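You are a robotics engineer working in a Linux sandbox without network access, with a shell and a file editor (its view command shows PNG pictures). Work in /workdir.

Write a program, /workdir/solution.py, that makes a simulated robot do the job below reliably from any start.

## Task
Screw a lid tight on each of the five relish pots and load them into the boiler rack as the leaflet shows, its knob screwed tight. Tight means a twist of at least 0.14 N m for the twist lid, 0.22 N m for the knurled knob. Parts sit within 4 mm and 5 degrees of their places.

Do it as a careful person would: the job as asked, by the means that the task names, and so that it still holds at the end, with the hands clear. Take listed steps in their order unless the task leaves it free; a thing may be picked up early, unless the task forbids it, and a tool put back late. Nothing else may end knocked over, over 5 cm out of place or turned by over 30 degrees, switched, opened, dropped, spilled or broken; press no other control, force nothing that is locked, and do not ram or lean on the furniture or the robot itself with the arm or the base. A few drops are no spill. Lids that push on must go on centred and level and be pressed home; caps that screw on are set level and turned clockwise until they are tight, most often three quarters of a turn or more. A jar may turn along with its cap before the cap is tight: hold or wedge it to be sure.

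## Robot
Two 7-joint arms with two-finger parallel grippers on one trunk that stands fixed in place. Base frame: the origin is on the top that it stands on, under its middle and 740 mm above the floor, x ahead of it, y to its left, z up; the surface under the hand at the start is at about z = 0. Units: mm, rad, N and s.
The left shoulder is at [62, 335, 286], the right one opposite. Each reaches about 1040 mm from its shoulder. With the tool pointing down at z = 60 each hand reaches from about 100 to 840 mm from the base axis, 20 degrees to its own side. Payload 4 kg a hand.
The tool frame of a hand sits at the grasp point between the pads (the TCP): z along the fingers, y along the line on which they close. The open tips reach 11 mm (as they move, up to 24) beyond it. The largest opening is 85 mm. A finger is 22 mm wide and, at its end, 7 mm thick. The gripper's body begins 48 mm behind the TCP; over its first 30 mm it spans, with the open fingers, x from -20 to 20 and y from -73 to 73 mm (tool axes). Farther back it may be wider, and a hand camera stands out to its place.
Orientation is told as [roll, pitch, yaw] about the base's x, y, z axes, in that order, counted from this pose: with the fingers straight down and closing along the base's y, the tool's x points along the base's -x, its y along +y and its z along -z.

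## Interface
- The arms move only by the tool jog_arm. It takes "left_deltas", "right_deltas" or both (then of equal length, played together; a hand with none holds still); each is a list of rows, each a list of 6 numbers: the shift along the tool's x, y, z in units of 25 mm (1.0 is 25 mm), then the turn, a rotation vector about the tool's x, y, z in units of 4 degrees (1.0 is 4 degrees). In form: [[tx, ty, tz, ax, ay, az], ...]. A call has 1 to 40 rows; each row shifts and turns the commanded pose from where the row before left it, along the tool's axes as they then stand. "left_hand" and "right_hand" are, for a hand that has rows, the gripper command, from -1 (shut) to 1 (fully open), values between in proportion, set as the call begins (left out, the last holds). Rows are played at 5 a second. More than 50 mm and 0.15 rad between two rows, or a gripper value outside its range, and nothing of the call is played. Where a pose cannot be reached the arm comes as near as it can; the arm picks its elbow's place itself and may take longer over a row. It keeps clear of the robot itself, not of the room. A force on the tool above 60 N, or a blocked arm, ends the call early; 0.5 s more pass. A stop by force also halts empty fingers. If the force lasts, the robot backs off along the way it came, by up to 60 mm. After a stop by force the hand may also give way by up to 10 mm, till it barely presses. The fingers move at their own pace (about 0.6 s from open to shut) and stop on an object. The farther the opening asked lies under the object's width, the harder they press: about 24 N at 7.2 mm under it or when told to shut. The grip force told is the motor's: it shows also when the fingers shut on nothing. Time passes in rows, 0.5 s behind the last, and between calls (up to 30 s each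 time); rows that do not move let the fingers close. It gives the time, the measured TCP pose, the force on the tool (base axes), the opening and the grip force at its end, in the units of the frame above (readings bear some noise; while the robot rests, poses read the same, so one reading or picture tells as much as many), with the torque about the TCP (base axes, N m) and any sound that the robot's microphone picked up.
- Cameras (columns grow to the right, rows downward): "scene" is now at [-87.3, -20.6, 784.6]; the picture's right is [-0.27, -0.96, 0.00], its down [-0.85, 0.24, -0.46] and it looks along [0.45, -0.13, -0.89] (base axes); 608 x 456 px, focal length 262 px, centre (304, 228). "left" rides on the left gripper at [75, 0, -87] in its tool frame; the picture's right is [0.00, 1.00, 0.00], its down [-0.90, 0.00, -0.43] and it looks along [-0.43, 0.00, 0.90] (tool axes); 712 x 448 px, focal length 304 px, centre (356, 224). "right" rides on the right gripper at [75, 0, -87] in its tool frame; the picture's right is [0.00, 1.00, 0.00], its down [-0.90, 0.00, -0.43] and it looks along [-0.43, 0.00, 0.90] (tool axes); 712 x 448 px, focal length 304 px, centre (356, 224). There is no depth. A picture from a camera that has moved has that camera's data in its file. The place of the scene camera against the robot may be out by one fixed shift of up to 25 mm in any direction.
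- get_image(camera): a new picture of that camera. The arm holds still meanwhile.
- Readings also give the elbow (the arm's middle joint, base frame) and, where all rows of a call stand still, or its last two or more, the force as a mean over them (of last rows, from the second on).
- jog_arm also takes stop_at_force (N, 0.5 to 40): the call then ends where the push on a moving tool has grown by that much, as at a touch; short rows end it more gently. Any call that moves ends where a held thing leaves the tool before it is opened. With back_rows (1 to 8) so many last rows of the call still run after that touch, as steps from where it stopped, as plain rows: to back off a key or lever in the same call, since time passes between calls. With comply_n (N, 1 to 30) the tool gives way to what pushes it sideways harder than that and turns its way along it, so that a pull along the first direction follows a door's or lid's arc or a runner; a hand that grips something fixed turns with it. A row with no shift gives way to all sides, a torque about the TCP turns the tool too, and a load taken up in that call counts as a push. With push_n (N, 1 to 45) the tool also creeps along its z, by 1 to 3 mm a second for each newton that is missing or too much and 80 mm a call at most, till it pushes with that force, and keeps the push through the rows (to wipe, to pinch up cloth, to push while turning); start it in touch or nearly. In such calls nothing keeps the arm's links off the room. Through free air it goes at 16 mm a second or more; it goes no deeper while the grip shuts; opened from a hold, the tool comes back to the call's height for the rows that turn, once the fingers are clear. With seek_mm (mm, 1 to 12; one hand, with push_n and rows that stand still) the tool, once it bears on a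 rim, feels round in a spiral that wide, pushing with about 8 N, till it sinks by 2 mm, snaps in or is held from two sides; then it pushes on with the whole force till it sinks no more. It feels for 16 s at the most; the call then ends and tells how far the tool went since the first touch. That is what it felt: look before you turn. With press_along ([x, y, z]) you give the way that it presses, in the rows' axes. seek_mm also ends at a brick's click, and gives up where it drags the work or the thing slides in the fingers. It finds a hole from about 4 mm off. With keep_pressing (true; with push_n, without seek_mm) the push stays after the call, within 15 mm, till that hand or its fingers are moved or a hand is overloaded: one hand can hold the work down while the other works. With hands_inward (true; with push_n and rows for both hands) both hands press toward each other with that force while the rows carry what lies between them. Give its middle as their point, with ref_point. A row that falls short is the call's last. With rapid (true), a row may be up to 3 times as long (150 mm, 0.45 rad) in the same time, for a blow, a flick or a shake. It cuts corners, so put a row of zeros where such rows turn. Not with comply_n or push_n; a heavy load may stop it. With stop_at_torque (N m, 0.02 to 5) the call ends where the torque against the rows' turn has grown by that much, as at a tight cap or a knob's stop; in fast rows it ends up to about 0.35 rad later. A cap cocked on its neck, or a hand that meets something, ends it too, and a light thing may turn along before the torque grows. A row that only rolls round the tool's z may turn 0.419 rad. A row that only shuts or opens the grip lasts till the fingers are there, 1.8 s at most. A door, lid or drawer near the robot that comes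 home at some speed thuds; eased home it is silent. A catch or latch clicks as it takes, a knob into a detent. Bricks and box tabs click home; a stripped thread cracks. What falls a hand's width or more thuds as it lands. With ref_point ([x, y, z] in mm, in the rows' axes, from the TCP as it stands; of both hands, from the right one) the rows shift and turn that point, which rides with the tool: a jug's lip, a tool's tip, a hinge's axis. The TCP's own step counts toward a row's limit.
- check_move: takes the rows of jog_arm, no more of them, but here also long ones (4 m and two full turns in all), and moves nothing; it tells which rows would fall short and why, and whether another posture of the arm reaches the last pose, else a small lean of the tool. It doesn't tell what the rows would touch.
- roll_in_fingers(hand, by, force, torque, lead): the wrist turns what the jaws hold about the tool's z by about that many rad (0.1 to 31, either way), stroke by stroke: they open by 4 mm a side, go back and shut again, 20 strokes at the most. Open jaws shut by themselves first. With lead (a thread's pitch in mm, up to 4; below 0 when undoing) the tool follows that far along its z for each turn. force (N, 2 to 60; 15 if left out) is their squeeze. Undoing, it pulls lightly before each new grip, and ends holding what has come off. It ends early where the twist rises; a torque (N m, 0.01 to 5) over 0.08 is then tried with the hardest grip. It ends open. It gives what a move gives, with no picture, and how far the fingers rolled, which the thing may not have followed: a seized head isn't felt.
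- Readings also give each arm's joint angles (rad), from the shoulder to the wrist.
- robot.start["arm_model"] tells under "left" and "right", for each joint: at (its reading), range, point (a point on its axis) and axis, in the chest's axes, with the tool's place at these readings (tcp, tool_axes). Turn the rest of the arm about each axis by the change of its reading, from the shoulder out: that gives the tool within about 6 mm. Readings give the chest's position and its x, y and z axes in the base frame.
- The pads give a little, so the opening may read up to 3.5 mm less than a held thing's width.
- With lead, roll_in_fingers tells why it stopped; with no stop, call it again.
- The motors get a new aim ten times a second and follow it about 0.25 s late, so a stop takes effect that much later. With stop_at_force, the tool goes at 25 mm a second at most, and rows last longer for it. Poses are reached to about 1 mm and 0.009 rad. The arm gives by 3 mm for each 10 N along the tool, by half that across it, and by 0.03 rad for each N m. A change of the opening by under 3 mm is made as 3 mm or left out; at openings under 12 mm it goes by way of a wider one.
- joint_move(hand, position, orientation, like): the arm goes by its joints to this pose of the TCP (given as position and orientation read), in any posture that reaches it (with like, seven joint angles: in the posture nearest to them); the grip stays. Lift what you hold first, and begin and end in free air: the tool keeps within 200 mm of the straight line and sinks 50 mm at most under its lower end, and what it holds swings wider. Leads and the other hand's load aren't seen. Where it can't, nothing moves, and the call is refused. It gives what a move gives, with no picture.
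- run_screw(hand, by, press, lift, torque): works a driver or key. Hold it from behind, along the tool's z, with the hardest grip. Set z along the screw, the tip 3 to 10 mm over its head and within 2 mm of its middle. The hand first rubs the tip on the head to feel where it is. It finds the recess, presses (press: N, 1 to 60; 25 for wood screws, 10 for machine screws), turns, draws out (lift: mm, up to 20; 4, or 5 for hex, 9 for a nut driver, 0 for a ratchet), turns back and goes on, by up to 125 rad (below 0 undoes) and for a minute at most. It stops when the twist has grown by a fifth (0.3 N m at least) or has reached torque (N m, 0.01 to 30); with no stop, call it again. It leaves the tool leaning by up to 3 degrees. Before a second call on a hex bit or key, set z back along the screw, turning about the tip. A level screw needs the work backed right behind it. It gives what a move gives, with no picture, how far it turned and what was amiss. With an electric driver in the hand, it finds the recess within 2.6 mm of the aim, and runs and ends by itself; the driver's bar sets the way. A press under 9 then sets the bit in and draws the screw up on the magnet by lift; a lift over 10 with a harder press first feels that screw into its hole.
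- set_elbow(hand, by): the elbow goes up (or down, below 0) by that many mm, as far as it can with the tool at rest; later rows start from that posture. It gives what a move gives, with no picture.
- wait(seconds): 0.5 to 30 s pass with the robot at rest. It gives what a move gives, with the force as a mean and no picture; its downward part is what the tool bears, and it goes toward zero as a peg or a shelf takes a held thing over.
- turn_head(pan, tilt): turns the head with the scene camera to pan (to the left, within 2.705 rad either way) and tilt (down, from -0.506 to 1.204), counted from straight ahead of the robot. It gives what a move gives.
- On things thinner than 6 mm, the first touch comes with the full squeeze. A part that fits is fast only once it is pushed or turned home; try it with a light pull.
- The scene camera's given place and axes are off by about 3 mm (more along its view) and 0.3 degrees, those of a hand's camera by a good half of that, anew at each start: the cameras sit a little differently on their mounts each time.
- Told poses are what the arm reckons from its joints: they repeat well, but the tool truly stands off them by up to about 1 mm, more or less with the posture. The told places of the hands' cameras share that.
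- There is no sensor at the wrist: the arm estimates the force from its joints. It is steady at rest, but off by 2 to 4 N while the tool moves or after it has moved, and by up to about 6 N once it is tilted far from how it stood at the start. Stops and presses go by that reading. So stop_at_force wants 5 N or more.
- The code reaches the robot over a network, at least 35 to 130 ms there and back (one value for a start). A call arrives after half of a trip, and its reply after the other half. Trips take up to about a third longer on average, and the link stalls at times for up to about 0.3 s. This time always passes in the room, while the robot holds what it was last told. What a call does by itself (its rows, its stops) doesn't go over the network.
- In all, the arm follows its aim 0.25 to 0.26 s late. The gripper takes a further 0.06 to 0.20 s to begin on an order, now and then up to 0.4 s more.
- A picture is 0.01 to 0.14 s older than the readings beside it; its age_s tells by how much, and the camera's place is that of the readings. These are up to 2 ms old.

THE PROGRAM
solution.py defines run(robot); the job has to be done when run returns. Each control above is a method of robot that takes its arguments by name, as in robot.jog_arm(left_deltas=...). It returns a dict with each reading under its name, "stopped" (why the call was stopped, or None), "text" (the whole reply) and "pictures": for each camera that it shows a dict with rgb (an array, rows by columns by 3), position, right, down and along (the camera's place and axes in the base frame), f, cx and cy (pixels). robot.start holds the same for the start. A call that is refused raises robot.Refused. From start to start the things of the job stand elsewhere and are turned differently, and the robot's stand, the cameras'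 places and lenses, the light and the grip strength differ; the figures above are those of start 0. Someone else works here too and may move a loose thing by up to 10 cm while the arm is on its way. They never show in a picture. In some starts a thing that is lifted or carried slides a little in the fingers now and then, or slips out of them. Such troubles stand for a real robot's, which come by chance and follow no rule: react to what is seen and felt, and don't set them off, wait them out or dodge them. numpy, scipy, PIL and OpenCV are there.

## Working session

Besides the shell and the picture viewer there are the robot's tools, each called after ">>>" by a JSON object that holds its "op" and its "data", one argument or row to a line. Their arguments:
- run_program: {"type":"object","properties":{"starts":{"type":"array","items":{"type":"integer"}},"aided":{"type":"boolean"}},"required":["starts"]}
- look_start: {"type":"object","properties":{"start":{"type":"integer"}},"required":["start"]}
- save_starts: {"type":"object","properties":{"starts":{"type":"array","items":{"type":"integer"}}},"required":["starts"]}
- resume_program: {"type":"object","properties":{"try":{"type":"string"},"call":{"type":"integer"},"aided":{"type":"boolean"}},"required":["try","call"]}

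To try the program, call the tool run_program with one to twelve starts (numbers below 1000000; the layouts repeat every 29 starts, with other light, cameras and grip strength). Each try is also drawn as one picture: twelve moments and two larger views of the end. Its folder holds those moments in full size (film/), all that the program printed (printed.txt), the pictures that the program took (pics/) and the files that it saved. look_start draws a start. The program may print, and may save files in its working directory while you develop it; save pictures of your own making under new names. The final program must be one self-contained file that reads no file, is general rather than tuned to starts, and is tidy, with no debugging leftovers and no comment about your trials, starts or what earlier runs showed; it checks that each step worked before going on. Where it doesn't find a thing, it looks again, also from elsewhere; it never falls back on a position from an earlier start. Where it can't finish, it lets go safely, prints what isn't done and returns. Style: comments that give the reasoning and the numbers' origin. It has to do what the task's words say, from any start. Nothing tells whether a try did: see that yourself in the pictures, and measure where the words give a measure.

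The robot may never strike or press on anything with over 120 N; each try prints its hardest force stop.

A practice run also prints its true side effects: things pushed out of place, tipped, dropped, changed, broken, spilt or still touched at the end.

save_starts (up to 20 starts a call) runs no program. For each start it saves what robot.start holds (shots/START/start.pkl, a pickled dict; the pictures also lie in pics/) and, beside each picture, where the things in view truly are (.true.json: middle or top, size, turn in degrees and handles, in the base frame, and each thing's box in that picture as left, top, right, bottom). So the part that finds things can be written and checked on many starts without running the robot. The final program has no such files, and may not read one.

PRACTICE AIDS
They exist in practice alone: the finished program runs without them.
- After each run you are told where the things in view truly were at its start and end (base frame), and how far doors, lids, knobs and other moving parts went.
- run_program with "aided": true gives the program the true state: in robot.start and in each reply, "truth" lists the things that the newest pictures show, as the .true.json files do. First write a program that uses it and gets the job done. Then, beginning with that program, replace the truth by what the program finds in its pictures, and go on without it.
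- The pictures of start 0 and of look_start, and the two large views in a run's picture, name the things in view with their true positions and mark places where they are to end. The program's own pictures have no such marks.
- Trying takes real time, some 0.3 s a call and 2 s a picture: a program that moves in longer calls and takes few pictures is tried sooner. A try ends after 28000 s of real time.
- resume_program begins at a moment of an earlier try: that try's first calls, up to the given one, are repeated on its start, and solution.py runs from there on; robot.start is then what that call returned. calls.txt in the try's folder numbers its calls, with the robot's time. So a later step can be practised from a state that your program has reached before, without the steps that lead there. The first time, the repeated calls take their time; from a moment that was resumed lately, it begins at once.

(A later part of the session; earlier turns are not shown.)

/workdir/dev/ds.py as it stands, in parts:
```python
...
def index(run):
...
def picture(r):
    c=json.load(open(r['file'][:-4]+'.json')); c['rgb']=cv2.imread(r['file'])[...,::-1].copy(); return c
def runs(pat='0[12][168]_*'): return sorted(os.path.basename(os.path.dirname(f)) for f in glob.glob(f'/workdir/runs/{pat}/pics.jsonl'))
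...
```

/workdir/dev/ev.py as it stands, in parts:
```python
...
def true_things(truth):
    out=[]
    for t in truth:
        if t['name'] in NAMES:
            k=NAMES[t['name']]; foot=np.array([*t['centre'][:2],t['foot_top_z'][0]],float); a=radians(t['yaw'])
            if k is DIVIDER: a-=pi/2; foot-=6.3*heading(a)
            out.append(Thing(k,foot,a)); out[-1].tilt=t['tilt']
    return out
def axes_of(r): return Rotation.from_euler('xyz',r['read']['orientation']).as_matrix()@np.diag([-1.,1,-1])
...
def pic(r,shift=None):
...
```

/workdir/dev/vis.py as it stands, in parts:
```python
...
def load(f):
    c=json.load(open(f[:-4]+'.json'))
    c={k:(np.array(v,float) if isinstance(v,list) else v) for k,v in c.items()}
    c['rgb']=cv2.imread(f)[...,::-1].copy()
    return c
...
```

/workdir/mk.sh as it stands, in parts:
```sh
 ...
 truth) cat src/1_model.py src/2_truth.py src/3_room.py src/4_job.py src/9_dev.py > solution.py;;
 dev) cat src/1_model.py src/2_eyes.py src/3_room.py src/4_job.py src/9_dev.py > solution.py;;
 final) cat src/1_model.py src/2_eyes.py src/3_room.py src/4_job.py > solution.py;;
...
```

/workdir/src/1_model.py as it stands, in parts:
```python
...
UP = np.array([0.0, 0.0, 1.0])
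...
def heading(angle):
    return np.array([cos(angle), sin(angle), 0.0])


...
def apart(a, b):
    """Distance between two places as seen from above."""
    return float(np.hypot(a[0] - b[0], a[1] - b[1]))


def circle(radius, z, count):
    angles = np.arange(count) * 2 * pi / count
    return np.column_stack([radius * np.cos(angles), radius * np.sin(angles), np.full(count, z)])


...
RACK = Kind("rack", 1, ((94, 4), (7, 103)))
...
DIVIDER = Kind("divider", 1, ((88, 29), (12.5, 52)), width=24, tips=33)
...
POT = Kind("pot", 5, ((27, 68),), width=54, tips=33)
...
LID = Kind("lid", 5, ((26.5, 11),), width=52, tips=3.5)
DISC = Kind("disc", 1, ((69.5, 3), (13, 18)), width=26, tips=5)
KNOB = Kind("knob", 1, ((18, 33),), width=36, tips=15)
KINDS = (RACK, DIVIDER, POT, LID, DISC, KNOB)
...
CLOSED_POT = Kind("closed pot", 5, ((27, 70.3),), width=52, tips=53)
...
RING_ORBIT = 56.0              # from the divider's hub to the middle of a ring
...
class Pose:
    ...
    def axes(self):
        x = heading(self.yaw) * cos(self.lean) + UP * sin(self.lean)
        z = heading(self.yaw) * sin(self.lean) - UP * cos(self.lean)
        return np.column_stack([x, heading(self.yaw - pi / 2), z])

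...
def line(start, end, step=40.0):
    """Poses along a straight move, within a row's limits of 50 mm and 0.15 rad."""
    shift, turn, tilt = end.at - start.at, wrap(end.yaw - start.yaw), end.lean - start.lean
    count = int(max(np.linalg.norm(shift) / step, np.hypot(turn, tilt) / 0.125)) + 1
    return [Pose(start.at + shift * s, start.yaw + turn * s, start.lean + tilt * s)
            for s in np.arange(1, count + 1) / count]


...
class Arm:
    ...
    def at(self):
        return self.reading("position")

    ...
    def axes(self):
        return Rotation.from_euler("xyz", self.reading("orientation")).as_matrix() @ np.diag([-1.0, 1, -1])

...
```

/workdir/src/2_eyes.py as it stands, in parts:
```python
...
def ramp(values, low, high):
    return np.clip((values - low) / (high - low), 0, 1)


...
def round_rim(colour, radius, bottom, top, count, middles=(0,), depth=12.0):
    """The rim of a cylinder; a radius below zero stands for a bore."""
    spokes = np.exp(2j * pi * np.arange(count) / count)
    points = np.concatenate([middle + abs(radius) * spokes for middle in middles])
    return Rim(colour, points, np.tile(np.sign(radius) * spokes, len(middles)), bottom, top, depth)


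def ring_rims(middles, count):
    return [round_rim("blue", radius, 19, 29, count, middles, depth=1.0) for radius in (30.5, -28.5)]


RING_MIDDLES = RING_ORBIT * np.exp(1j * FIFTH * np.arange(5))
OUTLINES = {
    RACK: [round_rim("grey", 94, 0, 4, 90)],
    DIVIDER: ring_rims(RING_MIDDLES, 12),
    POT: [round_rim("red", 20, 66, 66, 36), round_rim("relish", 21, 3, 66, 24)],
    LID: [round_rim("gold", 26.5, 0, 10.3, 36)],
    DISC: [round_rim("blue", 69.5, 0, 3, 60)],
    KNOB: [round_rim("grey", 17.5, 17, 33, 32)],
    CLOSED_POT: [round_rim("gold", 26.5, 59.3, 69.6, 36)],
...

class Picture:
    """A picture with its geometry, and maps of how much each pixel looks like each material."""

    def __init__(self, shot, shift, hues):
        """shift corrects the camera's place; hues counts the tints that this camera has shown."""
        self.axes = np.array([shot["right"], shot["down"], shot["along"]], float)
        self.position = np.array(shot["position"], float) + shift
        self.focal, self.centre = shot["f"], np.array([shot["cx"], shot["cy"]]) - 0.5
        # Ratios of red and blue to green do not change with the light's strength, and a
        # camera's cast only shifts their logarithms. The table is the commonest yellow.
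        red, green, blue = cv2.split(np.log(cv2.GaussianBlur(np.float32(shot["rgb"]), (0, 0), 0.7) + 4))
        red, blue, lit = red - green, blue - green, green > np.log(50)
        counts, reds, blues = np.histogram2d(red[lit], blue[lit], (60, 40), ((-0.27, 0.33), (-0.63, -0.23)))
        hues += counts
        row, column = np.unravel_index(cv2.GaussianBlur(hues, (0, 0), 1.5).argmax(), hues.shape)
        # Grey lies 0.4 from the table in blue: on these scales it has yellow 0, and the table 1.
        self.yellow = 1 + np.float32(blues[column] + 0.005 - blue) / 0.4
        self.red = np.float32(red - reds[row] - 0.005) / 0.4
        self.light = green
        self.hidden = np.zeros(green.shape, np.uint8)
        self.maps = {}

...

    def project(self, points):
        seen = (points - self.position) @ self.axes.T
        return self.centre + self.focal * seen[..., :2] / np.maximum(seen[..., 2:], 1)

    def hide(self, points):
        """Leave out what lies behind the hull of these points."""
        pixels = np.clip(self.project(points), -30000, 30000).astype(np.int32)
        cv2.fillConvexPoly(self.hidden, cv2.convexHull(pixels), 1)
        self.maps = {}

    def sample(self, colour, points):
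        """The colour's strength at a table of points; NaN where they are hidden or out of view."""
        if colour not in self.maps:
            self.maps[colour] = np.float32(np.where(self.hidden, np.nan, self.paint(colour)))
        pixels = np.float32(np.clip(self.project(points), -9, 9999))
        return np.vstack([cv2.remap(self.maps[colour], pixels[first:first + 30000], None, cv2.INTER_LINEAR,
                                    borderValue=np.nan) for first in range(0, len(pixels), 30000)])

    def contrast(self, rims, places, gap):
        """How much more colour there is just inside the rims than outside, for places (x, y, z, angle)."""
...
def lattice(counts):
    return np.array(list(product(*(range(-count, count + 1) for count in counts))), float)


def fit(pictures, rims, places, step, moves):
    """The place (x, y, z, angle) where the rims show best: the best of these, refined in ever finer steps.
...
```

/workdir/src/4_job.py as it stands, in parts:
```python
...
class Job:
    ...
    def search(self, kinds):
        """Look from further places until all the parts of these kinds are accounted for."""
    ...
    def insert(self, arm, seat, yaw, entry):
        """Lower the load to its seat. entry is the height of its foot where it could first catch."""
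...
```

View /workdir/v/a.png

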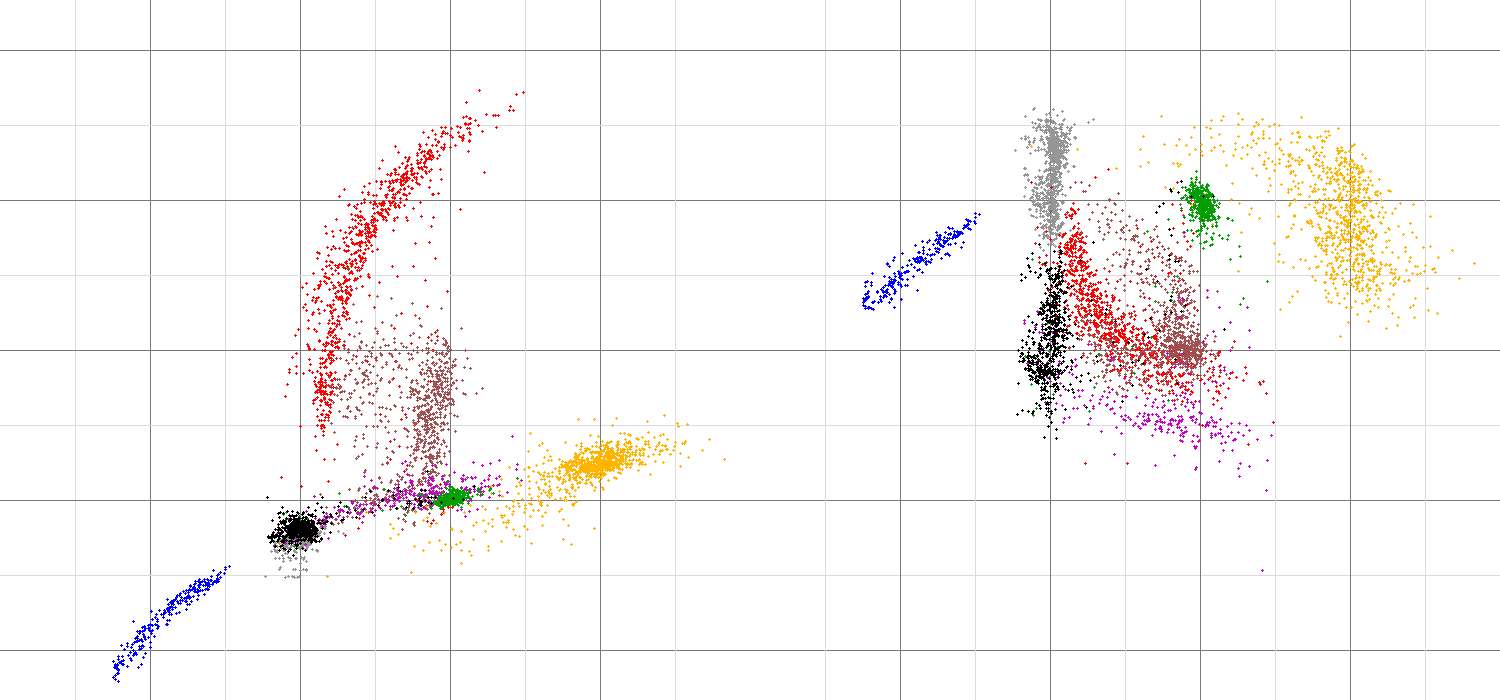

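```bash
cd /workdir; python - <<'E'
s=open('src/2_eyes.py').read()
a=s.index('        self.red = np.float32'); b=s.index('    def project')
s=s[:a]+'''        # Grey, the table and gold lie on one line of tints; red tells how far off that line a pixel is.
        self.red = np.float32(red - reds[row] - 0.005) / 0.4 - 0.25 * (self.yellow - 1)
        table = green[lit & (np.hypot(self.yellow - 1, self.red) < 0.2)]
        self.light = green - np.median(table if len(table) > 500 else green)
        self.hidden = np.zeros(green.shape, np.uint8)
        self.maps = {}

    def paint(self, colour):
        yellow, red, light = self.yellow, self.red, self.light
        match colour:
            case "table":
                return ramp(np.hypot(yellow - 1, 2 * red), 0.6, 0.3) * ramp(light, -1.1, -0.8)
            case "paper":
                return 1 - self.paint("table")
            case "gold":
                return ramp(yellow, 1.1, 1.9)
            case "red":
                return ramp(red, 0, 2.4) * 2
            case "relish":
                return ramp(red, 0.1, 0.6)
            case "blue":
                return ramp(yellow + red, 0.8, -1.2)
            case "grey":
                return ramp(yellow, 0.95, 0.05) * ramp(yellow, -0.7, -0.3) * ramp(red, 0.5, 0.2)
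            case "black":
                return ramp(0.6 * (1 - yellow) - light, 0.4, 1.4) * ramp(yellow, -0.7, -0.3) * ramp(red, 0.5, 0.2)
        return light

'''+s[b:]
s=s.replace('round_rim("grey", 17.5','round_rim("black", 17.5')
s+='''

SLIDES = np.eye(4)[:2]
RISES = np.eye(4)[:3]
TURNS = np.vstack([SLIDES, [0, 0, 0, 1 / RING_ORBIT]])


def fit_near(picture, rims, place, reach, moves):
    step = min(4.0, reach / 2)
    places = place + step * lattice([int(np.ceil(reach / step))] * 2 + [2] * (len(moves) - 2)) @ moves
    return fit([picture], rims, places, step, moves)
'''
open('src/2_eyes.py','w').write(s)
E
cat >> dev/ev.py <<'E'
def calib(R):
    """camera shift (camera axes) per camera from the true_up pictures, as the program does it"""
    out={}
    for cam in('left','right'):
        rs=[r for r in R if r['cam']==cam and r['who'].endswith('true_up')][-2:]
        for r in R:
            if r['cam']==cam and r['who'].endswith('begin'): pic(r)
        if len(rs)<2: continue
        A=[];b=[]
        for r in rs:
            p=pic(r); t=[t for t in true_things(r['truth']) if t.kind is RACK][0]
            f=fit_near(p,OUTLINES[RACK],np.array([*t.foot,0]),8,RISES)
            A.append(np.hstack([np.eye(3)[:,:2],-p.axes.T])); b.append(f[:3])
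        x,res,*_=np.linalg.lstsq(np.vstack(A),np.hstack(b),rcond=None)
        out[cam]=x[2:]; out[cam+'_info']=(x[:2]-t.foot[:2],np.sqrt(res))
    return out
E
cat > /tmp/a.py <<'E'
import sys; sys.path.insert(0,'dev')
from ev import *
np.set_printoptions(precision=1,suppress=True)
allc=[];E=[]
for run in runs('0[12][1238]_*'):
    c=calib(index(run))
    for cam in('left','right'):
        if cam in c: allc.append(c[cam]); E.append([*c[cam+'_info'][0],*c[cam+'_info'][1]])
allc=np.array(allc);E=np.array(E); print(allc.mean(0),allc.std(0),np.abs(allc).max(0)); print(E.mean(0),E.std(0),np.abs(E).max(0))
# best radius
from dataclasses import replace
from collections import defaultdict
D=defaultdict(list)
for run in runs('021_*'):
    R=index(run); c=calib(R)
    for r in R:
        if not r['who'].endswith(('pick','true_up')) or r['cam'] not in c: continue
        p=pic(r,c[r['cam']]); at=np.array(r['read']['position'])
        t=min(true_things(r['truth']),key=lambda t:apart(t.foot,at+axes_of(r)[:,2]*(at[2]-20)/-axes_of(r)[2,2]))
        if t.foot[2]>2: continue
        mv=TURNS if t.kind is DIVIDER else SLIDES
        f=fit_near(p,OUTLINES[t.kind],np.array([*t.foot,t.angle])+[2,-3,0,0],10,mv)
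        f3=fit_near(p,OUTLINES[t.kind],f,4,RISES)
        q=p.contrast(OUTLINES[t.kind],f[None],2.)[0]
        e=(f[:3]-t.foot); ax=axes_of(r); x=ax[:,0]*[1,1,0]; x/=np.linalg.norm(x)
        D[t.kind.name,at[2]>115+t.kind.tips].append([e@x,e@ax[:,1],np.degrees(f[3]-t.angle),f3[2],np.nanmean(q),np.mean(np.isfinite(q))])
np.set_printoptions(precision=2,suppress=True)
for k,v in sorted(D.items()): v=np.array(v); print(k,len(v),'mean',v.mean(0),'sd',v.std(0),'max',np.abs(v[:,:3]).max(0),'minq',v[:,4:].min(0))
E
time python /tmp/a.py
```

```text
[0.2 0.  0.7] [1.2 1.3 2. ] [2.9 2.6 5.2]
[-0.1 -0.2  0.3] [0.9 1.1 0.2] [2.8 2.2 0.7]
('disc', np.False_) 12 mean [-2.01 -0.37  0.   -5.28  0.57  0.72] sd [1.61 1.45 0.   1.24 0.13 0.22] max [4.04 3.15 0.  ] minq [0.45 0.1 ]
('disc', np.True_) 7 mean [-1.75 -0.73  0.   -7.12  0.47  1.  ] sd [1.49 1.81 0.   0.2  0.02 0.  ] max [4.05 3.53 0.  ] minq [0.44 1.  ]
('divider', np.False_) 10 mean [-0.75  0.22 -0.1  -1.43  0.62  0.79] sd [1.08 1.04 0.26 0.37 0.06 0.04] max [2.57 2.3  0.51] minq [0.53 0.68]
('divider', np.True_) 12 mean [-1.03  0.03 -0.13 -0.18  0.6   0.98] sd [1.08 0.82 0.2  0.54 0.07 0.06] max [2.45 2.07 0.38] minq [0.48 0.77]
('knob', np.False_) 10 mean [ 3.32 -0.14  0.   -6.78  0.67  1.  ] sd [2.92 0.64 0.   0.88 0.04 0.  ] max [6.11 1.15 0.  ] minq [0.62 1.  ]
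('knob', np.True_) 11 mean [ 2.02 -0.11  0.   -6.66  0.61  1.  ] sd [2.54 0.52 0.   1.44 0.02 0.  ] max [5.07 1.25 0.  ] minq [0.56 1.  ]
('lid', np.False_) 49 mean [ 0.49  0.01  0.   -5.15  0.69  1.  ] sd [1.81 0.94 0.   0.68 0.08 0.  ] max [4.27 2.22 0.  ] minq [0.48 1.  ]
('lid', np.True_) 49 mean [-0.09  0.14  0.   -5.68  0.84  1.  ] sd [1.44 0.8  0.   1.45 0.12 0.  ] max [3.12 2.36 0.  ] minq [0.56 1.  ]
('pot', np.False_) 43 mean [ 1.93  0.28  0.   -1.18  0.97  1.  ] sd [1.44 1.06 0.   2.85 0.13 0.  ] max [6.06 1.83 0.  ] minq [0.61 1.  ]
('pot', np.True_) 44 mean [0.36 0.39 0.   1.96 0.91 1.  ] sd [1.2  1.11 0.   2.82 0.17 0.  ] max [2.43 1.78 0.  ] minq [0.66 1.  ]
('rack', np.True_) 32 mean [-0.02  0.03  0.    0.    0.94  1.  ] sd [0.84 1.34 0.   0.24 0.02 0.  ] max [1.76 2.33 0.  ] minq [0.89 1.  ]
real	0m26.963s
user	0m25.962s
sys	0m0.816s
```

```bash
cd /workdir; cat > /tmp/a.py <<'E'
import sys; sys.path.insert(0,'dev')
from ev import *
import random
random.seed(int(sys.argv[2])); kind=eval(sys.argv[1]); ims=[]
for run in runs('021_*'):
    R=index(run); c=calib(R); got=[]
    for r in R:
        if not r['who'].endswith(('pick',)) or r['cam'] not in c: continue
        at=np.array(r['read']['position'])
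        t=min(true_things(r['truth']),key=lambda t:apart(t.foot,at+axes_of(r)[:,2]*(at[2]-20)/-axes_of(r)[2,2]))
        if t.foot[2]<2 and t.kind is kind: got.append((r,t))
    if not got: continue
    r,t=random.choice(got); p=pic(r,c[r['cam']])
    f=fit_near(p,OUTLINES[t.kind],np.array([*t.foot,t.angle]),10,SLIDES)
    u,v=p.project(f[:3]+UP*kind.height/2*(kind is not DISC)); half=1.25*max(kind.radius,kind.height*.5)*p.focal/((f[:3]+UP*kind.height/2-p.position)@p.axes[2]); sc=190/half
    M=np.array([[sc,0,190-sc*u],[0,sc,190-sc*v]]); col=[]
    for src in (p.rgb[...,::-1].copy(),cv2.cvtColor(np.uint8(np.clip(p.paint(OUTLINES[kind][0].colour)/(2 if kind is POT else 1),0,1)*255),cv2.COLOR_GRAY2BGR)):
        im=cv2.warpAffine(src,M,(380,380),flags=cv2.INTER_CUBIC)
        for rim in OUTLINES[kind]:
            pts=f[0]+1j*f[1]+rim.points; fac=((complex(*p.position[:2])-pts)*rim.normals.conj()).real>0
            q=p.project(np.c_[pts.real,pts.imag,f[2]+np.where(fac,rim.bottom,rim.top)])@M[:,:2].T+M[:,2]
            for x,y in q: cv2.circle(im,(int(round(x)),int(round(y))),1,(0,255,0),-1)
        col.append(im)
    ims.append(np.vstack(col))
cv2.imwrite(sys.argv[3],np.hstack(ims[:5]))
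E
cp /tmp/a.py dev/ov.py; python dev/ov.py DISC 1 v/a1.png & python dev/ov.py LID 1 v/a2.png; wait; python dev/ov.py KNOB 1 v/a3.png & python dev/ov.py POT 1 v/a4.png; wait; python -c "
import cv2,numpy as np
cv2.imwrite('v/a.png',np.vstack([cv2.imread(f'v/a{i}.png') for i in (1,2)]));cv2.imwrite('v/b.png',np.vstack([cv2.imread(f'v/a{i}.png') for i in (3,4)]))"
```

```text
(no output)
```

View /workdir/v/a.png

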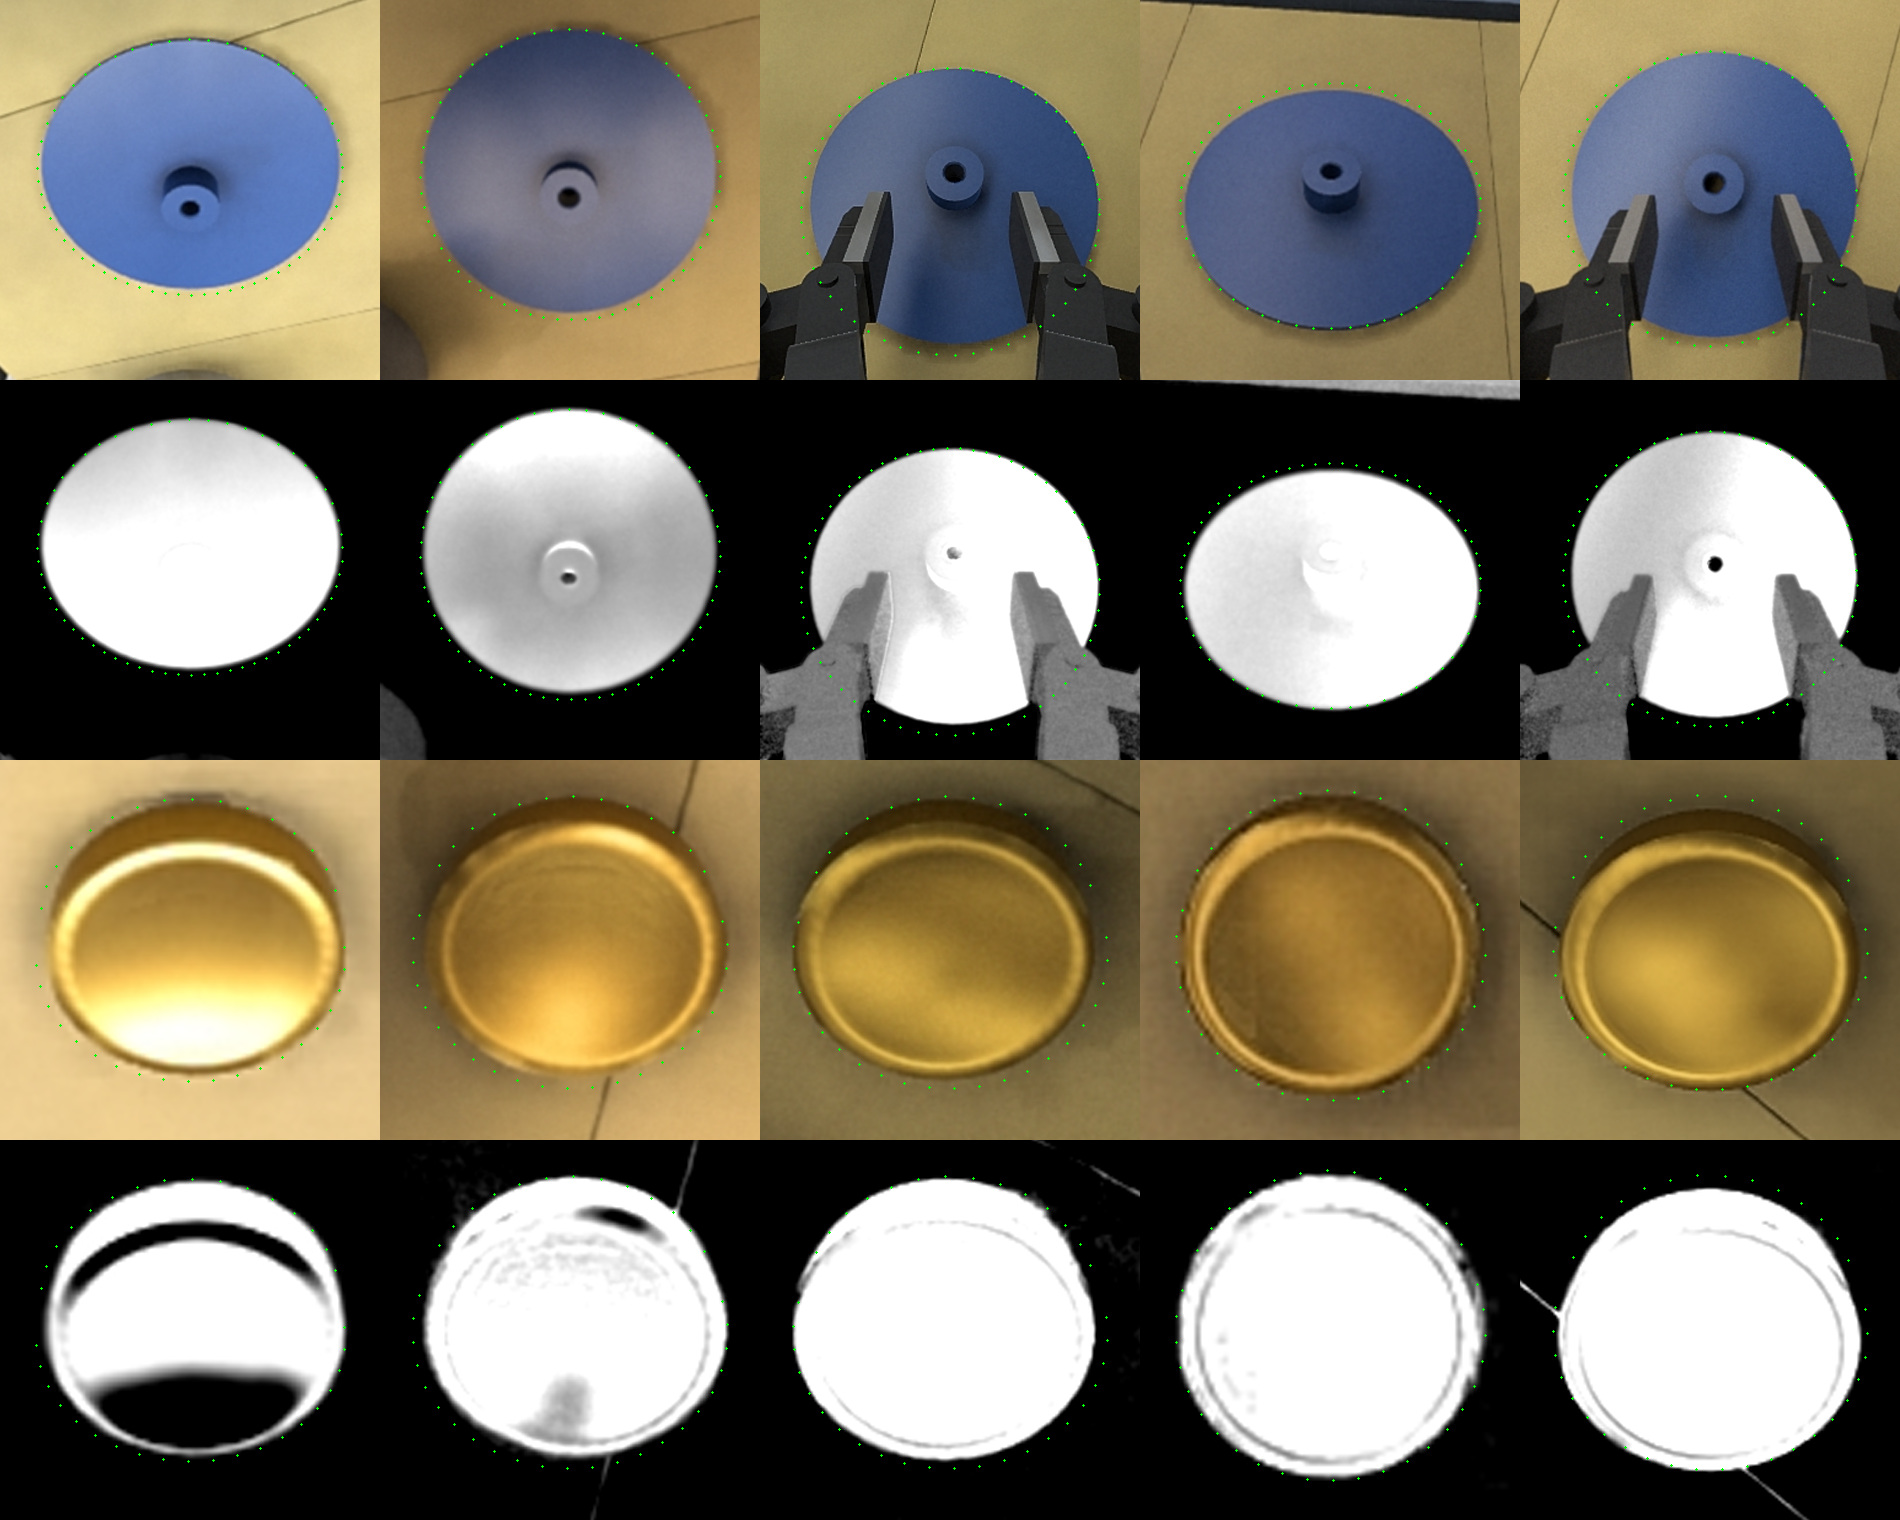

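View /workdir/v/b.png

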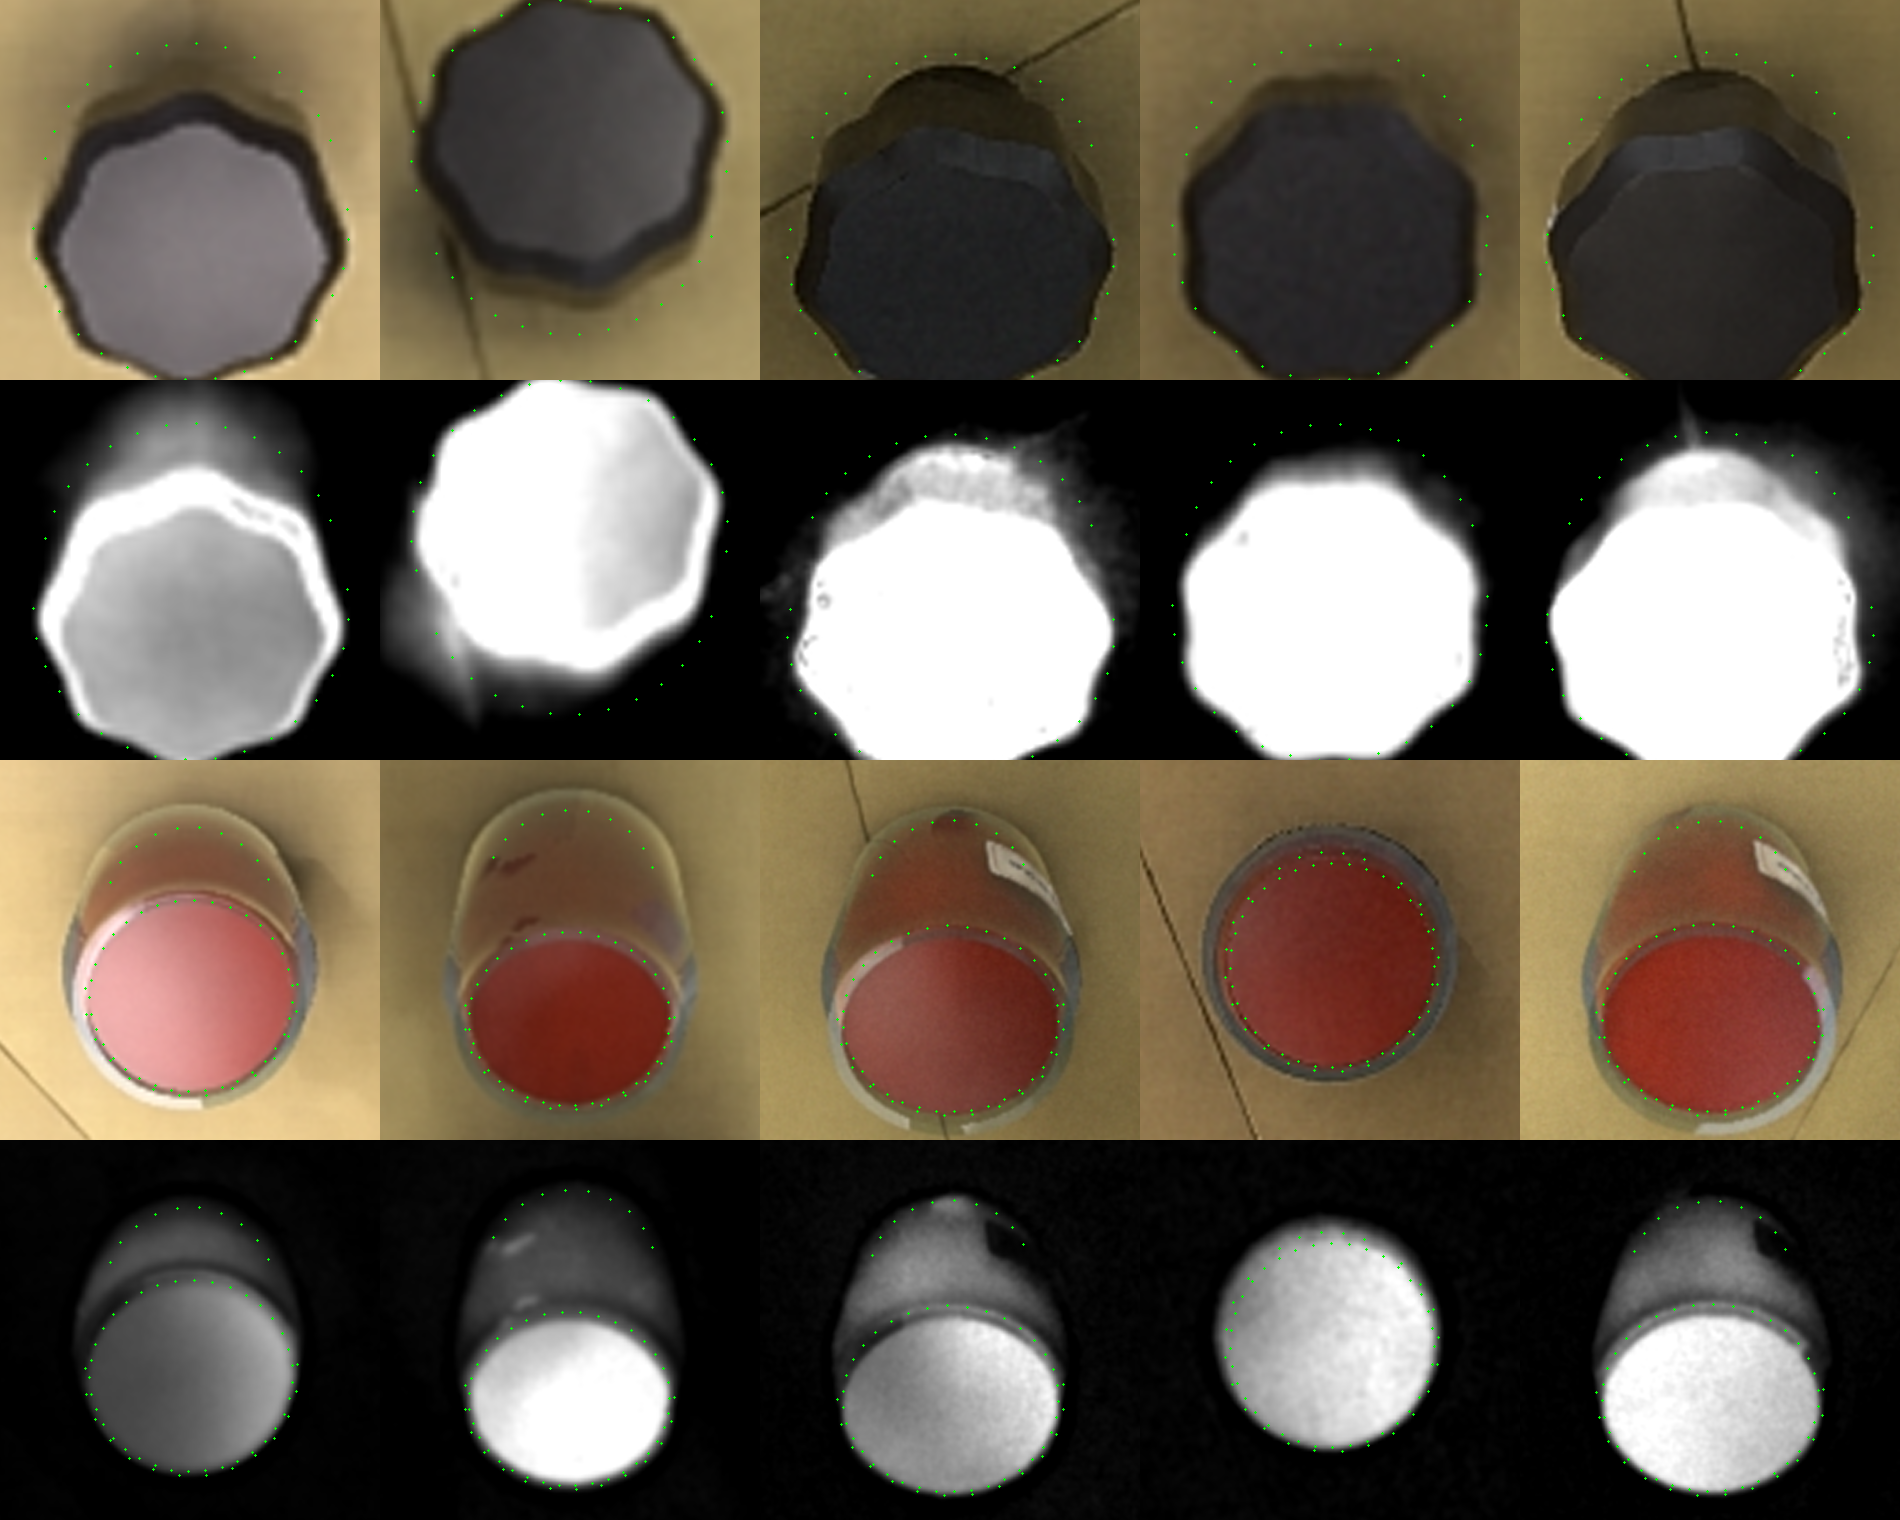

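```bash
cd /workdir; cat > dev/tune.py <<'E'
import sys; sys.path.insert(0,'dev')
from ev import *
from scipy.optimize import minimize
np.set_printoptions(precision=2,suppress=True)
kind=eval(sys.argv[1]); colour=sys.argv[2]; x0=eval(sys.argv[3]); data=[]
for run in runs('0[12][18]_*'):
    R=index(run); c=calib(R)
    for r in R:
        if not r['who'].endswith(('pick',)) or r['cam'] not in c: continue
        at=np.array(r['read']['position'])
        t=min(true_things(r['truth']),key=lambda t:apart(t.foot,at+axes_of(r)[:,2]*(at[2]-20)/-axes_of(r)[2,2]))
        if t.foot[2]<2 and t.kind is kind:
            p=pic(r,c[r['cam']]); p.sample(colour,np.zeros((1,1,3))); p.yellow=p.red=p.light=p.rgb=None; data.append((r,t,p))
def run1(x,show=False):
    rims=[round_rim(colour,x[0],x[1],x[2],48)]; tot=0; E=[]
    for r,t,p in data:
        f=fit_near(p,rims,np.array([*t.foot,0]),5,SLIDES); q=np.nanmean(p.contrast(rims,f[None],0.)); tot+=q
        if show:
            ax=axes_of(r); xx=ax[:,0]*[1,1,0]; xx/=np.linalg.norm(xx); e=f[:3]-t.foot
            rr=np.arange(-2,2,.1); sc=[np.nanmean(p.contrast([round_rim(colour,x[0]+d,x[1],x[2],48)],f[None],0.)) for d in rr]
            E.append([e@xx,e@ax[:,1],rr[np.argmax(sc)],q,r['read']['grip_width']>80,*f[:2],r['n'],np.degrees(np.arctan2(ax[2,0],-ax[2,2]))])
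    if show:
        E=np.array(E)
        for far in(1,0): v=E[E[:,4]==far,:4]; print('far' if far else 'near',len(v),'mean',v.mean(0),'sd',v.std(0),'minq',v[:,3].min().round(2))
        d=np.array([b[:2]-a[:2] for a,b in zip(E,E[1:]) if a[4] and not b[4] and 0<b[7]-a[7]<7 and np.hypot(*(a[5:7]-b[5:7]))<8]); print('near-far',d.mean(0),d.std(0),np.abs(d).max(0))
        if (E[:,8]>15).any(): print('lean>15',(E[:,8]>15).sum(),E[E[:,8]>15,:2].mean(0))
    return -tot/len(data)
if len(sys.argv)>4: 
    for x in eval(sys.argv[4]): print(x,run1(x,True))
else:
    o=minimize(run1,x0,method='Nelder-Mead',options=dict(maxfev=45,initial_simplex=np.array(x0)+np.vstack([np.zeros(3),np.diag([.5,2,2])])))
    print(kind.name,o.x,o.fun); run1(o.x,True)
E
(python dev/tune.py LID gold "[25.3,0,10]"; python dev/tune.py DISC blue "[67.5,0,3]") > /tmp/o1 & (python dev/tune.py POT red "[21.5,68,60]"; python dev/tune.py KNOB black "[16.5,24,30]") > /tmp/o2; wait; cat /tmp/o1 /tmp/o2
```

```text
lid [25.91 -1.74  8.08] -0.8110255002975464
far 73 mean [-0.66 -0.07  0.04  0.85] sd [1.37 0.75 0.12 0.08] minq 0.55
near 73 mean [-0.54 -0.11 -0.03  0.77] sd [1.48 0.86 0.11 0.08] minq 0.6
near-far [ 0.12 -0.04] [0.5  0.33] [1.3  1.05]
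lean>15 2 [0.39 1.34]
disc [67.55  1.19  2.48] -0.6318166255950928
far 14 mean [-0.22 -0.12  0.05  0.63] sd [1.11 1.27 0.11 0.03] minq 0.55
near 13 mean [ 0.08 -0.12 -0.01  0.64] sd [1.02 1.32 0.09 0.04] minq 0.56
near-far [ 0.2  -0.09] [0.21 0.31] [0.57 0.81]
lean>15 9 [-0.81 -0.32]
pot [20.11 71.98 66.98] -0.8024720549583435
far 64 mean [1.07 0.25 0.2  0.75] sd [1.37 1.04 0.11 0.22] minq 0.42
near 63 mean [ 2.59  0.12 -0.1   0.86] sd [1.6  1.04 0.14 0.15] minq 0.53
near-far [ 1.45 -0.1 ] [0.41 0.3 ] [2.42 0.79]
lean>15 6 [-0.57 -0.08]
knob [16.61 31.54 32.61] -0.6166836023330688
far 18 mean [ 1.48 -0.19  0.12  0.69] sd [1.97 0.72 0.14 0.05] minq 0.56
near 16 mean [ 2.39 -0.32 -0.06  0.53] sd [1.92 0.82 0.07 0.04] minq 0.49
near-far [1.21 0.03] [0.39 0.3 ] [2.17 0.64]
lean>15 2 [-3.71 -0.88]
```

```bash
cd /workdir; (python dev/tune.py LID gold 0 "[(25.7,0,9.8),(25.75,-.5,9),(25.65,0,9)]"; python dev/tune.py DISC blue 0 "[(67.5,1.5,2.7),(67.4,1.5,3)]") > /tmp/o1 & (python dev/tune.py POT red 0 "[(20.6,68.5,63.5),(20.7,68,62),(20.9,68,60)]"; python dev/tune.py KNOB black 0 "[(16.9,28,29),(16.9,27,30),(17,27,28)]") > /tmp/o2; wait; cat /tmp/o1 /tmp/o2
```

```text
far 73 mean [-0.02 -0.08  0.04  0.85] sd [1.37 0.74 0.12 0.08] minq 0.55
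near 73 mean [ 0.55 -0.13 -0.18  0.74] sd [1.46 0.87 0.11 0.1 ] minq 0.5
near-far [ 0.57 -0.06] [0.49 0.33] [1.57 1.22]
lean>15 2 [0.39 1.34]
(25.7, 0, 9.8) -0.794071
far 73 mean [-0.26 -0.08  0.1   0.84] sd [1.37 0.75 0.11 0.08] minq 0.54
near 73 mean [ 0.14 -0.12 -0.05  0.77] sd [1.47 0.85 0.11 0.08] minq 0.61
near-far [ 0.4  -0.04] [0.48 0.31] [1.41 0.96]
lean>15 2 [0.46 1.37]
(25.75, -0.5, 9) -0.80884016
far 73 mean [-0.2  -0.07  0.24  0.82] sd [1.37 0.75 0.11 0.08] minq 0.51
near 73 mean [ 0.28 -0.1   0.09  0.76] sd [1.47 0.86 0.11 0.07] minq 0.57
near-far [ 0.48 -0.03] [0.46 0.31] [1.41 0.88]
lean>15 2 [0.39 1.34]
(25.65, 0, 9) -0.7905727
far 14 mean [-0.22 -0.14  0.03  0.63] sd [1.16 1.28 0.11 0.04] minq 0.55
near 13 mean [ 0.13 -0.11 -0.06  0.63] sd [1.07 1.31 0.1  0.04] minq 0.55
near-far [ 0.22 -0.08] [0.25 0.29] [0.61 0.67]
lean>15 9 [-0.93 -0.3 ]
(67.5, 1.5, 2.7) -0.6311676
far 14 mean [-0.21 -0.12  0.03  0.63] sd [1.24 1.3  0.14 0.03] minq 0.55
near 13 mean [ 0.17 -0.12 -0.06  0.63] sd [1.1  1.32 0.07 0.04] minq 0.54
near-far [ 0.25 -0.12] [0.24 0.32] [0.61 0.81]
lean>15 9 [-1.   -0.31]
(67.4, 1.5, 3) -0.62983537
far 64 mean [-0.13  0.22  0.1   0.75] sd [1.03 1.04 0.13 0.21] minq 0.42
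near 63 mean [ 0.43  0.13 -0.04  0.85] sd [0.99 1.03 0.13 0.15] minq 0.55
near-far [ 0.54 -0.06] [0.33 0.3 ] [1.47 0.84]
lean>15 6 [ 0.13 -0.1 ]
(20.6, 68.5, 63.5) -0.8004081
far 64 mean [-0.62  0.24  0.2   0.74] sd [1.03 1.05 0.12 0.21] minq 0.42
near 63 mean [-0.33  0.19  0.21  0.82] sd [0.96 1.04 0.13 0.16] minq 0.51
near-far [ 0.27 -0.02] [0.33 0.29] [1.2 0.7]
lean>15 6 [ 0.52 -0.1 ]
(20.7, 68, 62) -0.779586
far 64 mean [-1.22  0.25  0.3   0.72] sd [1.15 1.07 0.11 0.21] minq 0.4
near 63 mean [-1.58  0.22  0.39  0.71] sd [1.28 1.07 0.1  0.17] minq 0.36
near-far [-0.34  0.  ] [0.48 0.28] [1.95 0.73]
lean>15 6 [ 0.9  -0.07]
(20.9, 68, 60) -0.71370494
far 18 mean [ 0.43 -0.16  0.09  0.69] sd [1.52 0.71 0.12 0.05] minq 0.56
near 16 mean [ 0.43 -0.22  0.09  0.52] sd [1.45 0.79 0.11 0.05] minq 0.46
near-far [ 0.22 -0.  ] [0.37 0.3 ] [0.98 0.62]
lean>15 2 [-2.87 -0.78]
(16.9, 28, 29) -0.60817575
far 18 mean [ 0.61 -0.16 -0.06  0.69] sd [1.6  0.71 0.11 0.05] minq 0.56
near 16 mean [ 0.83 -0.28 -0.11  0.51] sd [1.55 0.78 0.09 0.05] minq 0.47
near-far [ 0.49 -0.02] [0.36 0.32] [1.28 0.66]
lean>15 2 [-3.04 -0.81]
(16.9, 27, 30) -0.60673356
far 18 mean [ 0.13 -0.16  0.08  0.69] sd [1.44 0.69 0.11 0.05] minq 0.55
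near 16 mean [-0.13 -0.21  0.13  0.51] sd [1.37 0.81 0.13 0.05] minq 0.45
near-far [-0.05 -0.  ] [0.37 0.31] [0.78 0.63]
lean>15 2 [-2.74 -0.89]
(17, 27, 28) -0.6056549
```

```bash
cd /workdir; python - <<'E'
s=open('src/2_eyes.py').read()
a=s.index('OUTLINES = {'); b=s.index('class Picture')
s=s[:a]+'''# Radii and heights are those at which the colours' edges show in close pictures. The relish is
# seen through the pot's mouth: the rim bounds it on the near side, its own level on the far side.
OUTLINES = {
    RACK: [round_rim("grey", 94, 0, 4, 90)],
    DIVIDER: ring_rims(RING_MIDDLES, 12),
    POT: [round_rim("relish", 20.7, 68, 63, 36)],
    LID: [round_rim("gold", 25.8, -0.7, 9, 36)],
    DISC: [round_rim("blue", 67.5, 1.5, 2.7, 60)],
    KNOB: [round_rim("black", 17, 27, 28.5, 32)],
    CLOSED_POT: [round_rim("gold", 25.8, 58.6, 68.3, 36)],
}


'''+s[b:]
s=s.replace('''            case "red":
                return ramp(red, 0, 2.4) * 2
            case "relish":
                return ramp(red, 0.1, 0.6)
''','''            case "relish":
                return np.sqrt(ramp(red, 0.1, 2.4)) * 1.3
''')
s+='''

def sight(picture, kind, grid):
    rims = OUTLINES[kind]
    inside = grid + UP * kind.height * (kind is not RACK)
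    grid = grid[picture.sample(rims[0].colour, inside[:, None])[:, 0] > 0.2]
    angles = np.radians(np.arange(0, 72, 4)) if kind is DIVIDER else [0.0]
    places = np.array([(*place, angle) for place in grid for angle in angles])
    if not len(places): return []
    scores = np.nan_to_num(picture.contrast(rims, places, 4.0)).mean(axis=1)
    found = []
    while scores.max() > 0.12 and len(found) < kind.count + 3:
        first = places[scores.argmax()]
        place = fit_near(picture, rims, first, 4, TURNS if kind is DIVIDER else SLIDES)
        found.append((place, picture.contrast(rims, place[None], 2.0)[0]))
        scores[np.hypot(*(places - first)[:, :2].T) < 1.7 * kind.radius] = 0
    return found
'''
open('src/2_eyes.py','w').write(s)
E
python dev/tune.py POT relish 0 "[(20.7,68,63),(21,68,63),(21.3,68,62)]"
cat > dev/det.py <<'E'
import sys; sys.path.insert(0,'dev')
from ev import *
import pickle,time,re
T=json.load(open('dev/tables.json'))
out=[]; part=int(sys.argv[1]); rng=np.random.default_rng(0)
for run in runs('0[12][1238]_*')[part::2]:
    R=index(run); c=calib(R)
    m=re.search(r'table \(np.float64\((.*?)\), np.float64\((.*?)\)\) \(np.float64\((.*?)\), np.float64\((.*?)\)\)',open(f'runs/{run}/printed.txt').read())
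    if not m: continue
    x0,y0,x1,y1=map(float,m.groups())
    grid=np.array([(x,y,0.) for x in np.arange(x0+10,x1-10,5) for y in np.arange(y0+10,y1-10,5)])
    leaf=[t for r in R[:7] for t in r['truth'] if t['name']=='leaflet' and np.hypot(*t['centre'][:2])<750 and t['centre'][0]>300][0]
    b=heading(radians(leaf['yaw'])+pi/2); fr=np.array([*leaf['centre'][:2],0])-96*b; sd=np.cross(UP,b)
    for r in R:
        w=r['who'].split('/')[-1]
        if w not in('begin','from_head','true_up','search','pick') or (w=='pick' and (r['read']['grip_width']<80 or rng.random()<.5)): continue
        p=pic(r,c.get(r['cam'])); tt=true_things(r['truth'])
        p.hide(np.array([fr+s*sd*215+d*b+UP*z for s in(1,-1) for d,z in((-3,0),(193,0),(155,270))]))
        for t in tt:
            if t.foot[2]>2: p.hide(t.foot+np.vstack([circle(t.kind.radius+2,z,16) for z in(0,t.kind.solids[0][1])]))
        for kind in KINDS:
            t0=time.time(); F=sight(p,kind,grid); dt=time.time()-t0; mine=[t for t in tt if t.kind is kind and t.foot[2]<2]; hit=set()
            for f,q in F:
                d=[apart(f,t.foot) for t in mine]+[999]; i=int(np.argmin(d)); tol=45 if w=='from_head' else 15
                if d[i]<tol: hit.add(i)
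                out.append(dict(kind=kind.name,w=w,tp=d[i]<tol,err=d[i],q=q,f=f,file=r['file'],dist=np.linalg.norm(f[:3]-p.position),px=p.project(f[:3]+UP*kind.height/2),dt=dt))
            for i,t in enumerate(mine):
                if i not in hit: out.append(dict(kind=kind.name,w=w,tp=None,q=p.contrast(OUTLINES[kind],np.array([[*t.foot,t.angle]]),2.)[0],f=t.foot,file=r['file'],dist=np.linalg.norm(t.foot-p.position),px=p.project(t.foot+UP*kind.height/2)))
pickle.dump(out,open(f'/tmp/det{part}.pkl','wb'))
E
cat > dev/det2.py <<'E'
import pickle,numpy as np,cv2,warnings; warnings.simplefilter('ignore')
O=sum((pickle.load(open(f'/tmp/det{i}.pkl','rb')) for i in(0,1)),[])
kinds=['rack','divider','pot','lid','disc','knob']; im=np.full((1000,1800,3),255,'u1')
for n,k in enumerate(kinds):
    ox,oy=n%3*600,n//3*500; cv2.putText(im,k,(ox+20,oy+20),0,.7,0)
    for g in np.arange(0,1.21,.2): cv2.line(im,(ox,oy+480-int(g*380)),(ox+580,oy+480-int(g*380)),(210,)*3)
    for g in np.arange(0,1600,250): cv2.line(im,(ox+int(g*.38),oy),(ox+int(g*.38),oy+480),(210,)*3)
    for o in O:
        if o['kind']!=k: continue
        vis=np.isfinite(o['q']).mean()
        if vis<.55: continue
        q=np.nanmean(o['q']); col={True:(0,150,0),False:(0,0,255),None:(255,100,0)}[o['tp'] if o['tp'] is None else bool(o['tp'])]
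        cv2.circle(im,(ox+int(o['dist']*.38),oy+480-int(q*380)),2,col,-1 if o['w']!='from_head' else 1)
    print(k,'dt',np.mean([o['dt'] for o in O if o['kind']==k and 'dt' in o]).round(2),np.max([o['dt'] for o in O if o['kind']==k and 'dt' in o]).round(2))
cv2.imwrite('v/a.png',im)
E
time (python dev/det.py 0 & python dev/det.py 1; wait); python dev/det2.py
```

```text
far 64 mean [-0.69  0.24  0.25  0.55] sd [1.05 1.07 0.09 0.07] minq 0.42
near 63 mean [-0.16  0.17  0.19  0.59] sd [0.98 1.05 0.11 0.06] minq 0.41
near-far [ 0.5  -0.03] [0.34 0.27] [1.56 0.71]
lean>15 6 [ 0.45 -0.18]
(20.7, 68, 63) -0.57034165
far 64 mean [-0.44  0.2   0.1   0.57] sd [1.02 1.07 0.12 0.07] minq 0.44
near 63 mean [-0.04  0.14 -0.05  0.61] sd [0.99 1.03 0.11 0.06] minq 0.41
near-far [ 0.37 -0.01] [0.31 0.28] [1.13 0.67]
lean>15 6 [ 0.26 -0.16]
(21, 68, 63) -0.58876
far 64 mean [-0.62  0.19  0.02  0.57] sd [1.03 1.06 0.14 0.07] minq 0.45
near 63 mean [-0.44  0.14 -0.07  0.6 ] sd [1.   1.05 0.12 0.06] minq 0.37
near-far [ 0.15 -0.01] [0.32 0.29] [1.   0.74]
lean>15 6 [ 0.29 -0.15]
(21.3, 68, 62) -0.5886395
rack dt 0.07 0.18
divider dt 2.17 4.64
pot dt 0.02 0.06
lid dt 0.01 0.05
disc dt 0.04 0.11
knob dt 0.02 0.07
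real	4m43.019s
user	6m51.424s
sys	1m54.370s
```

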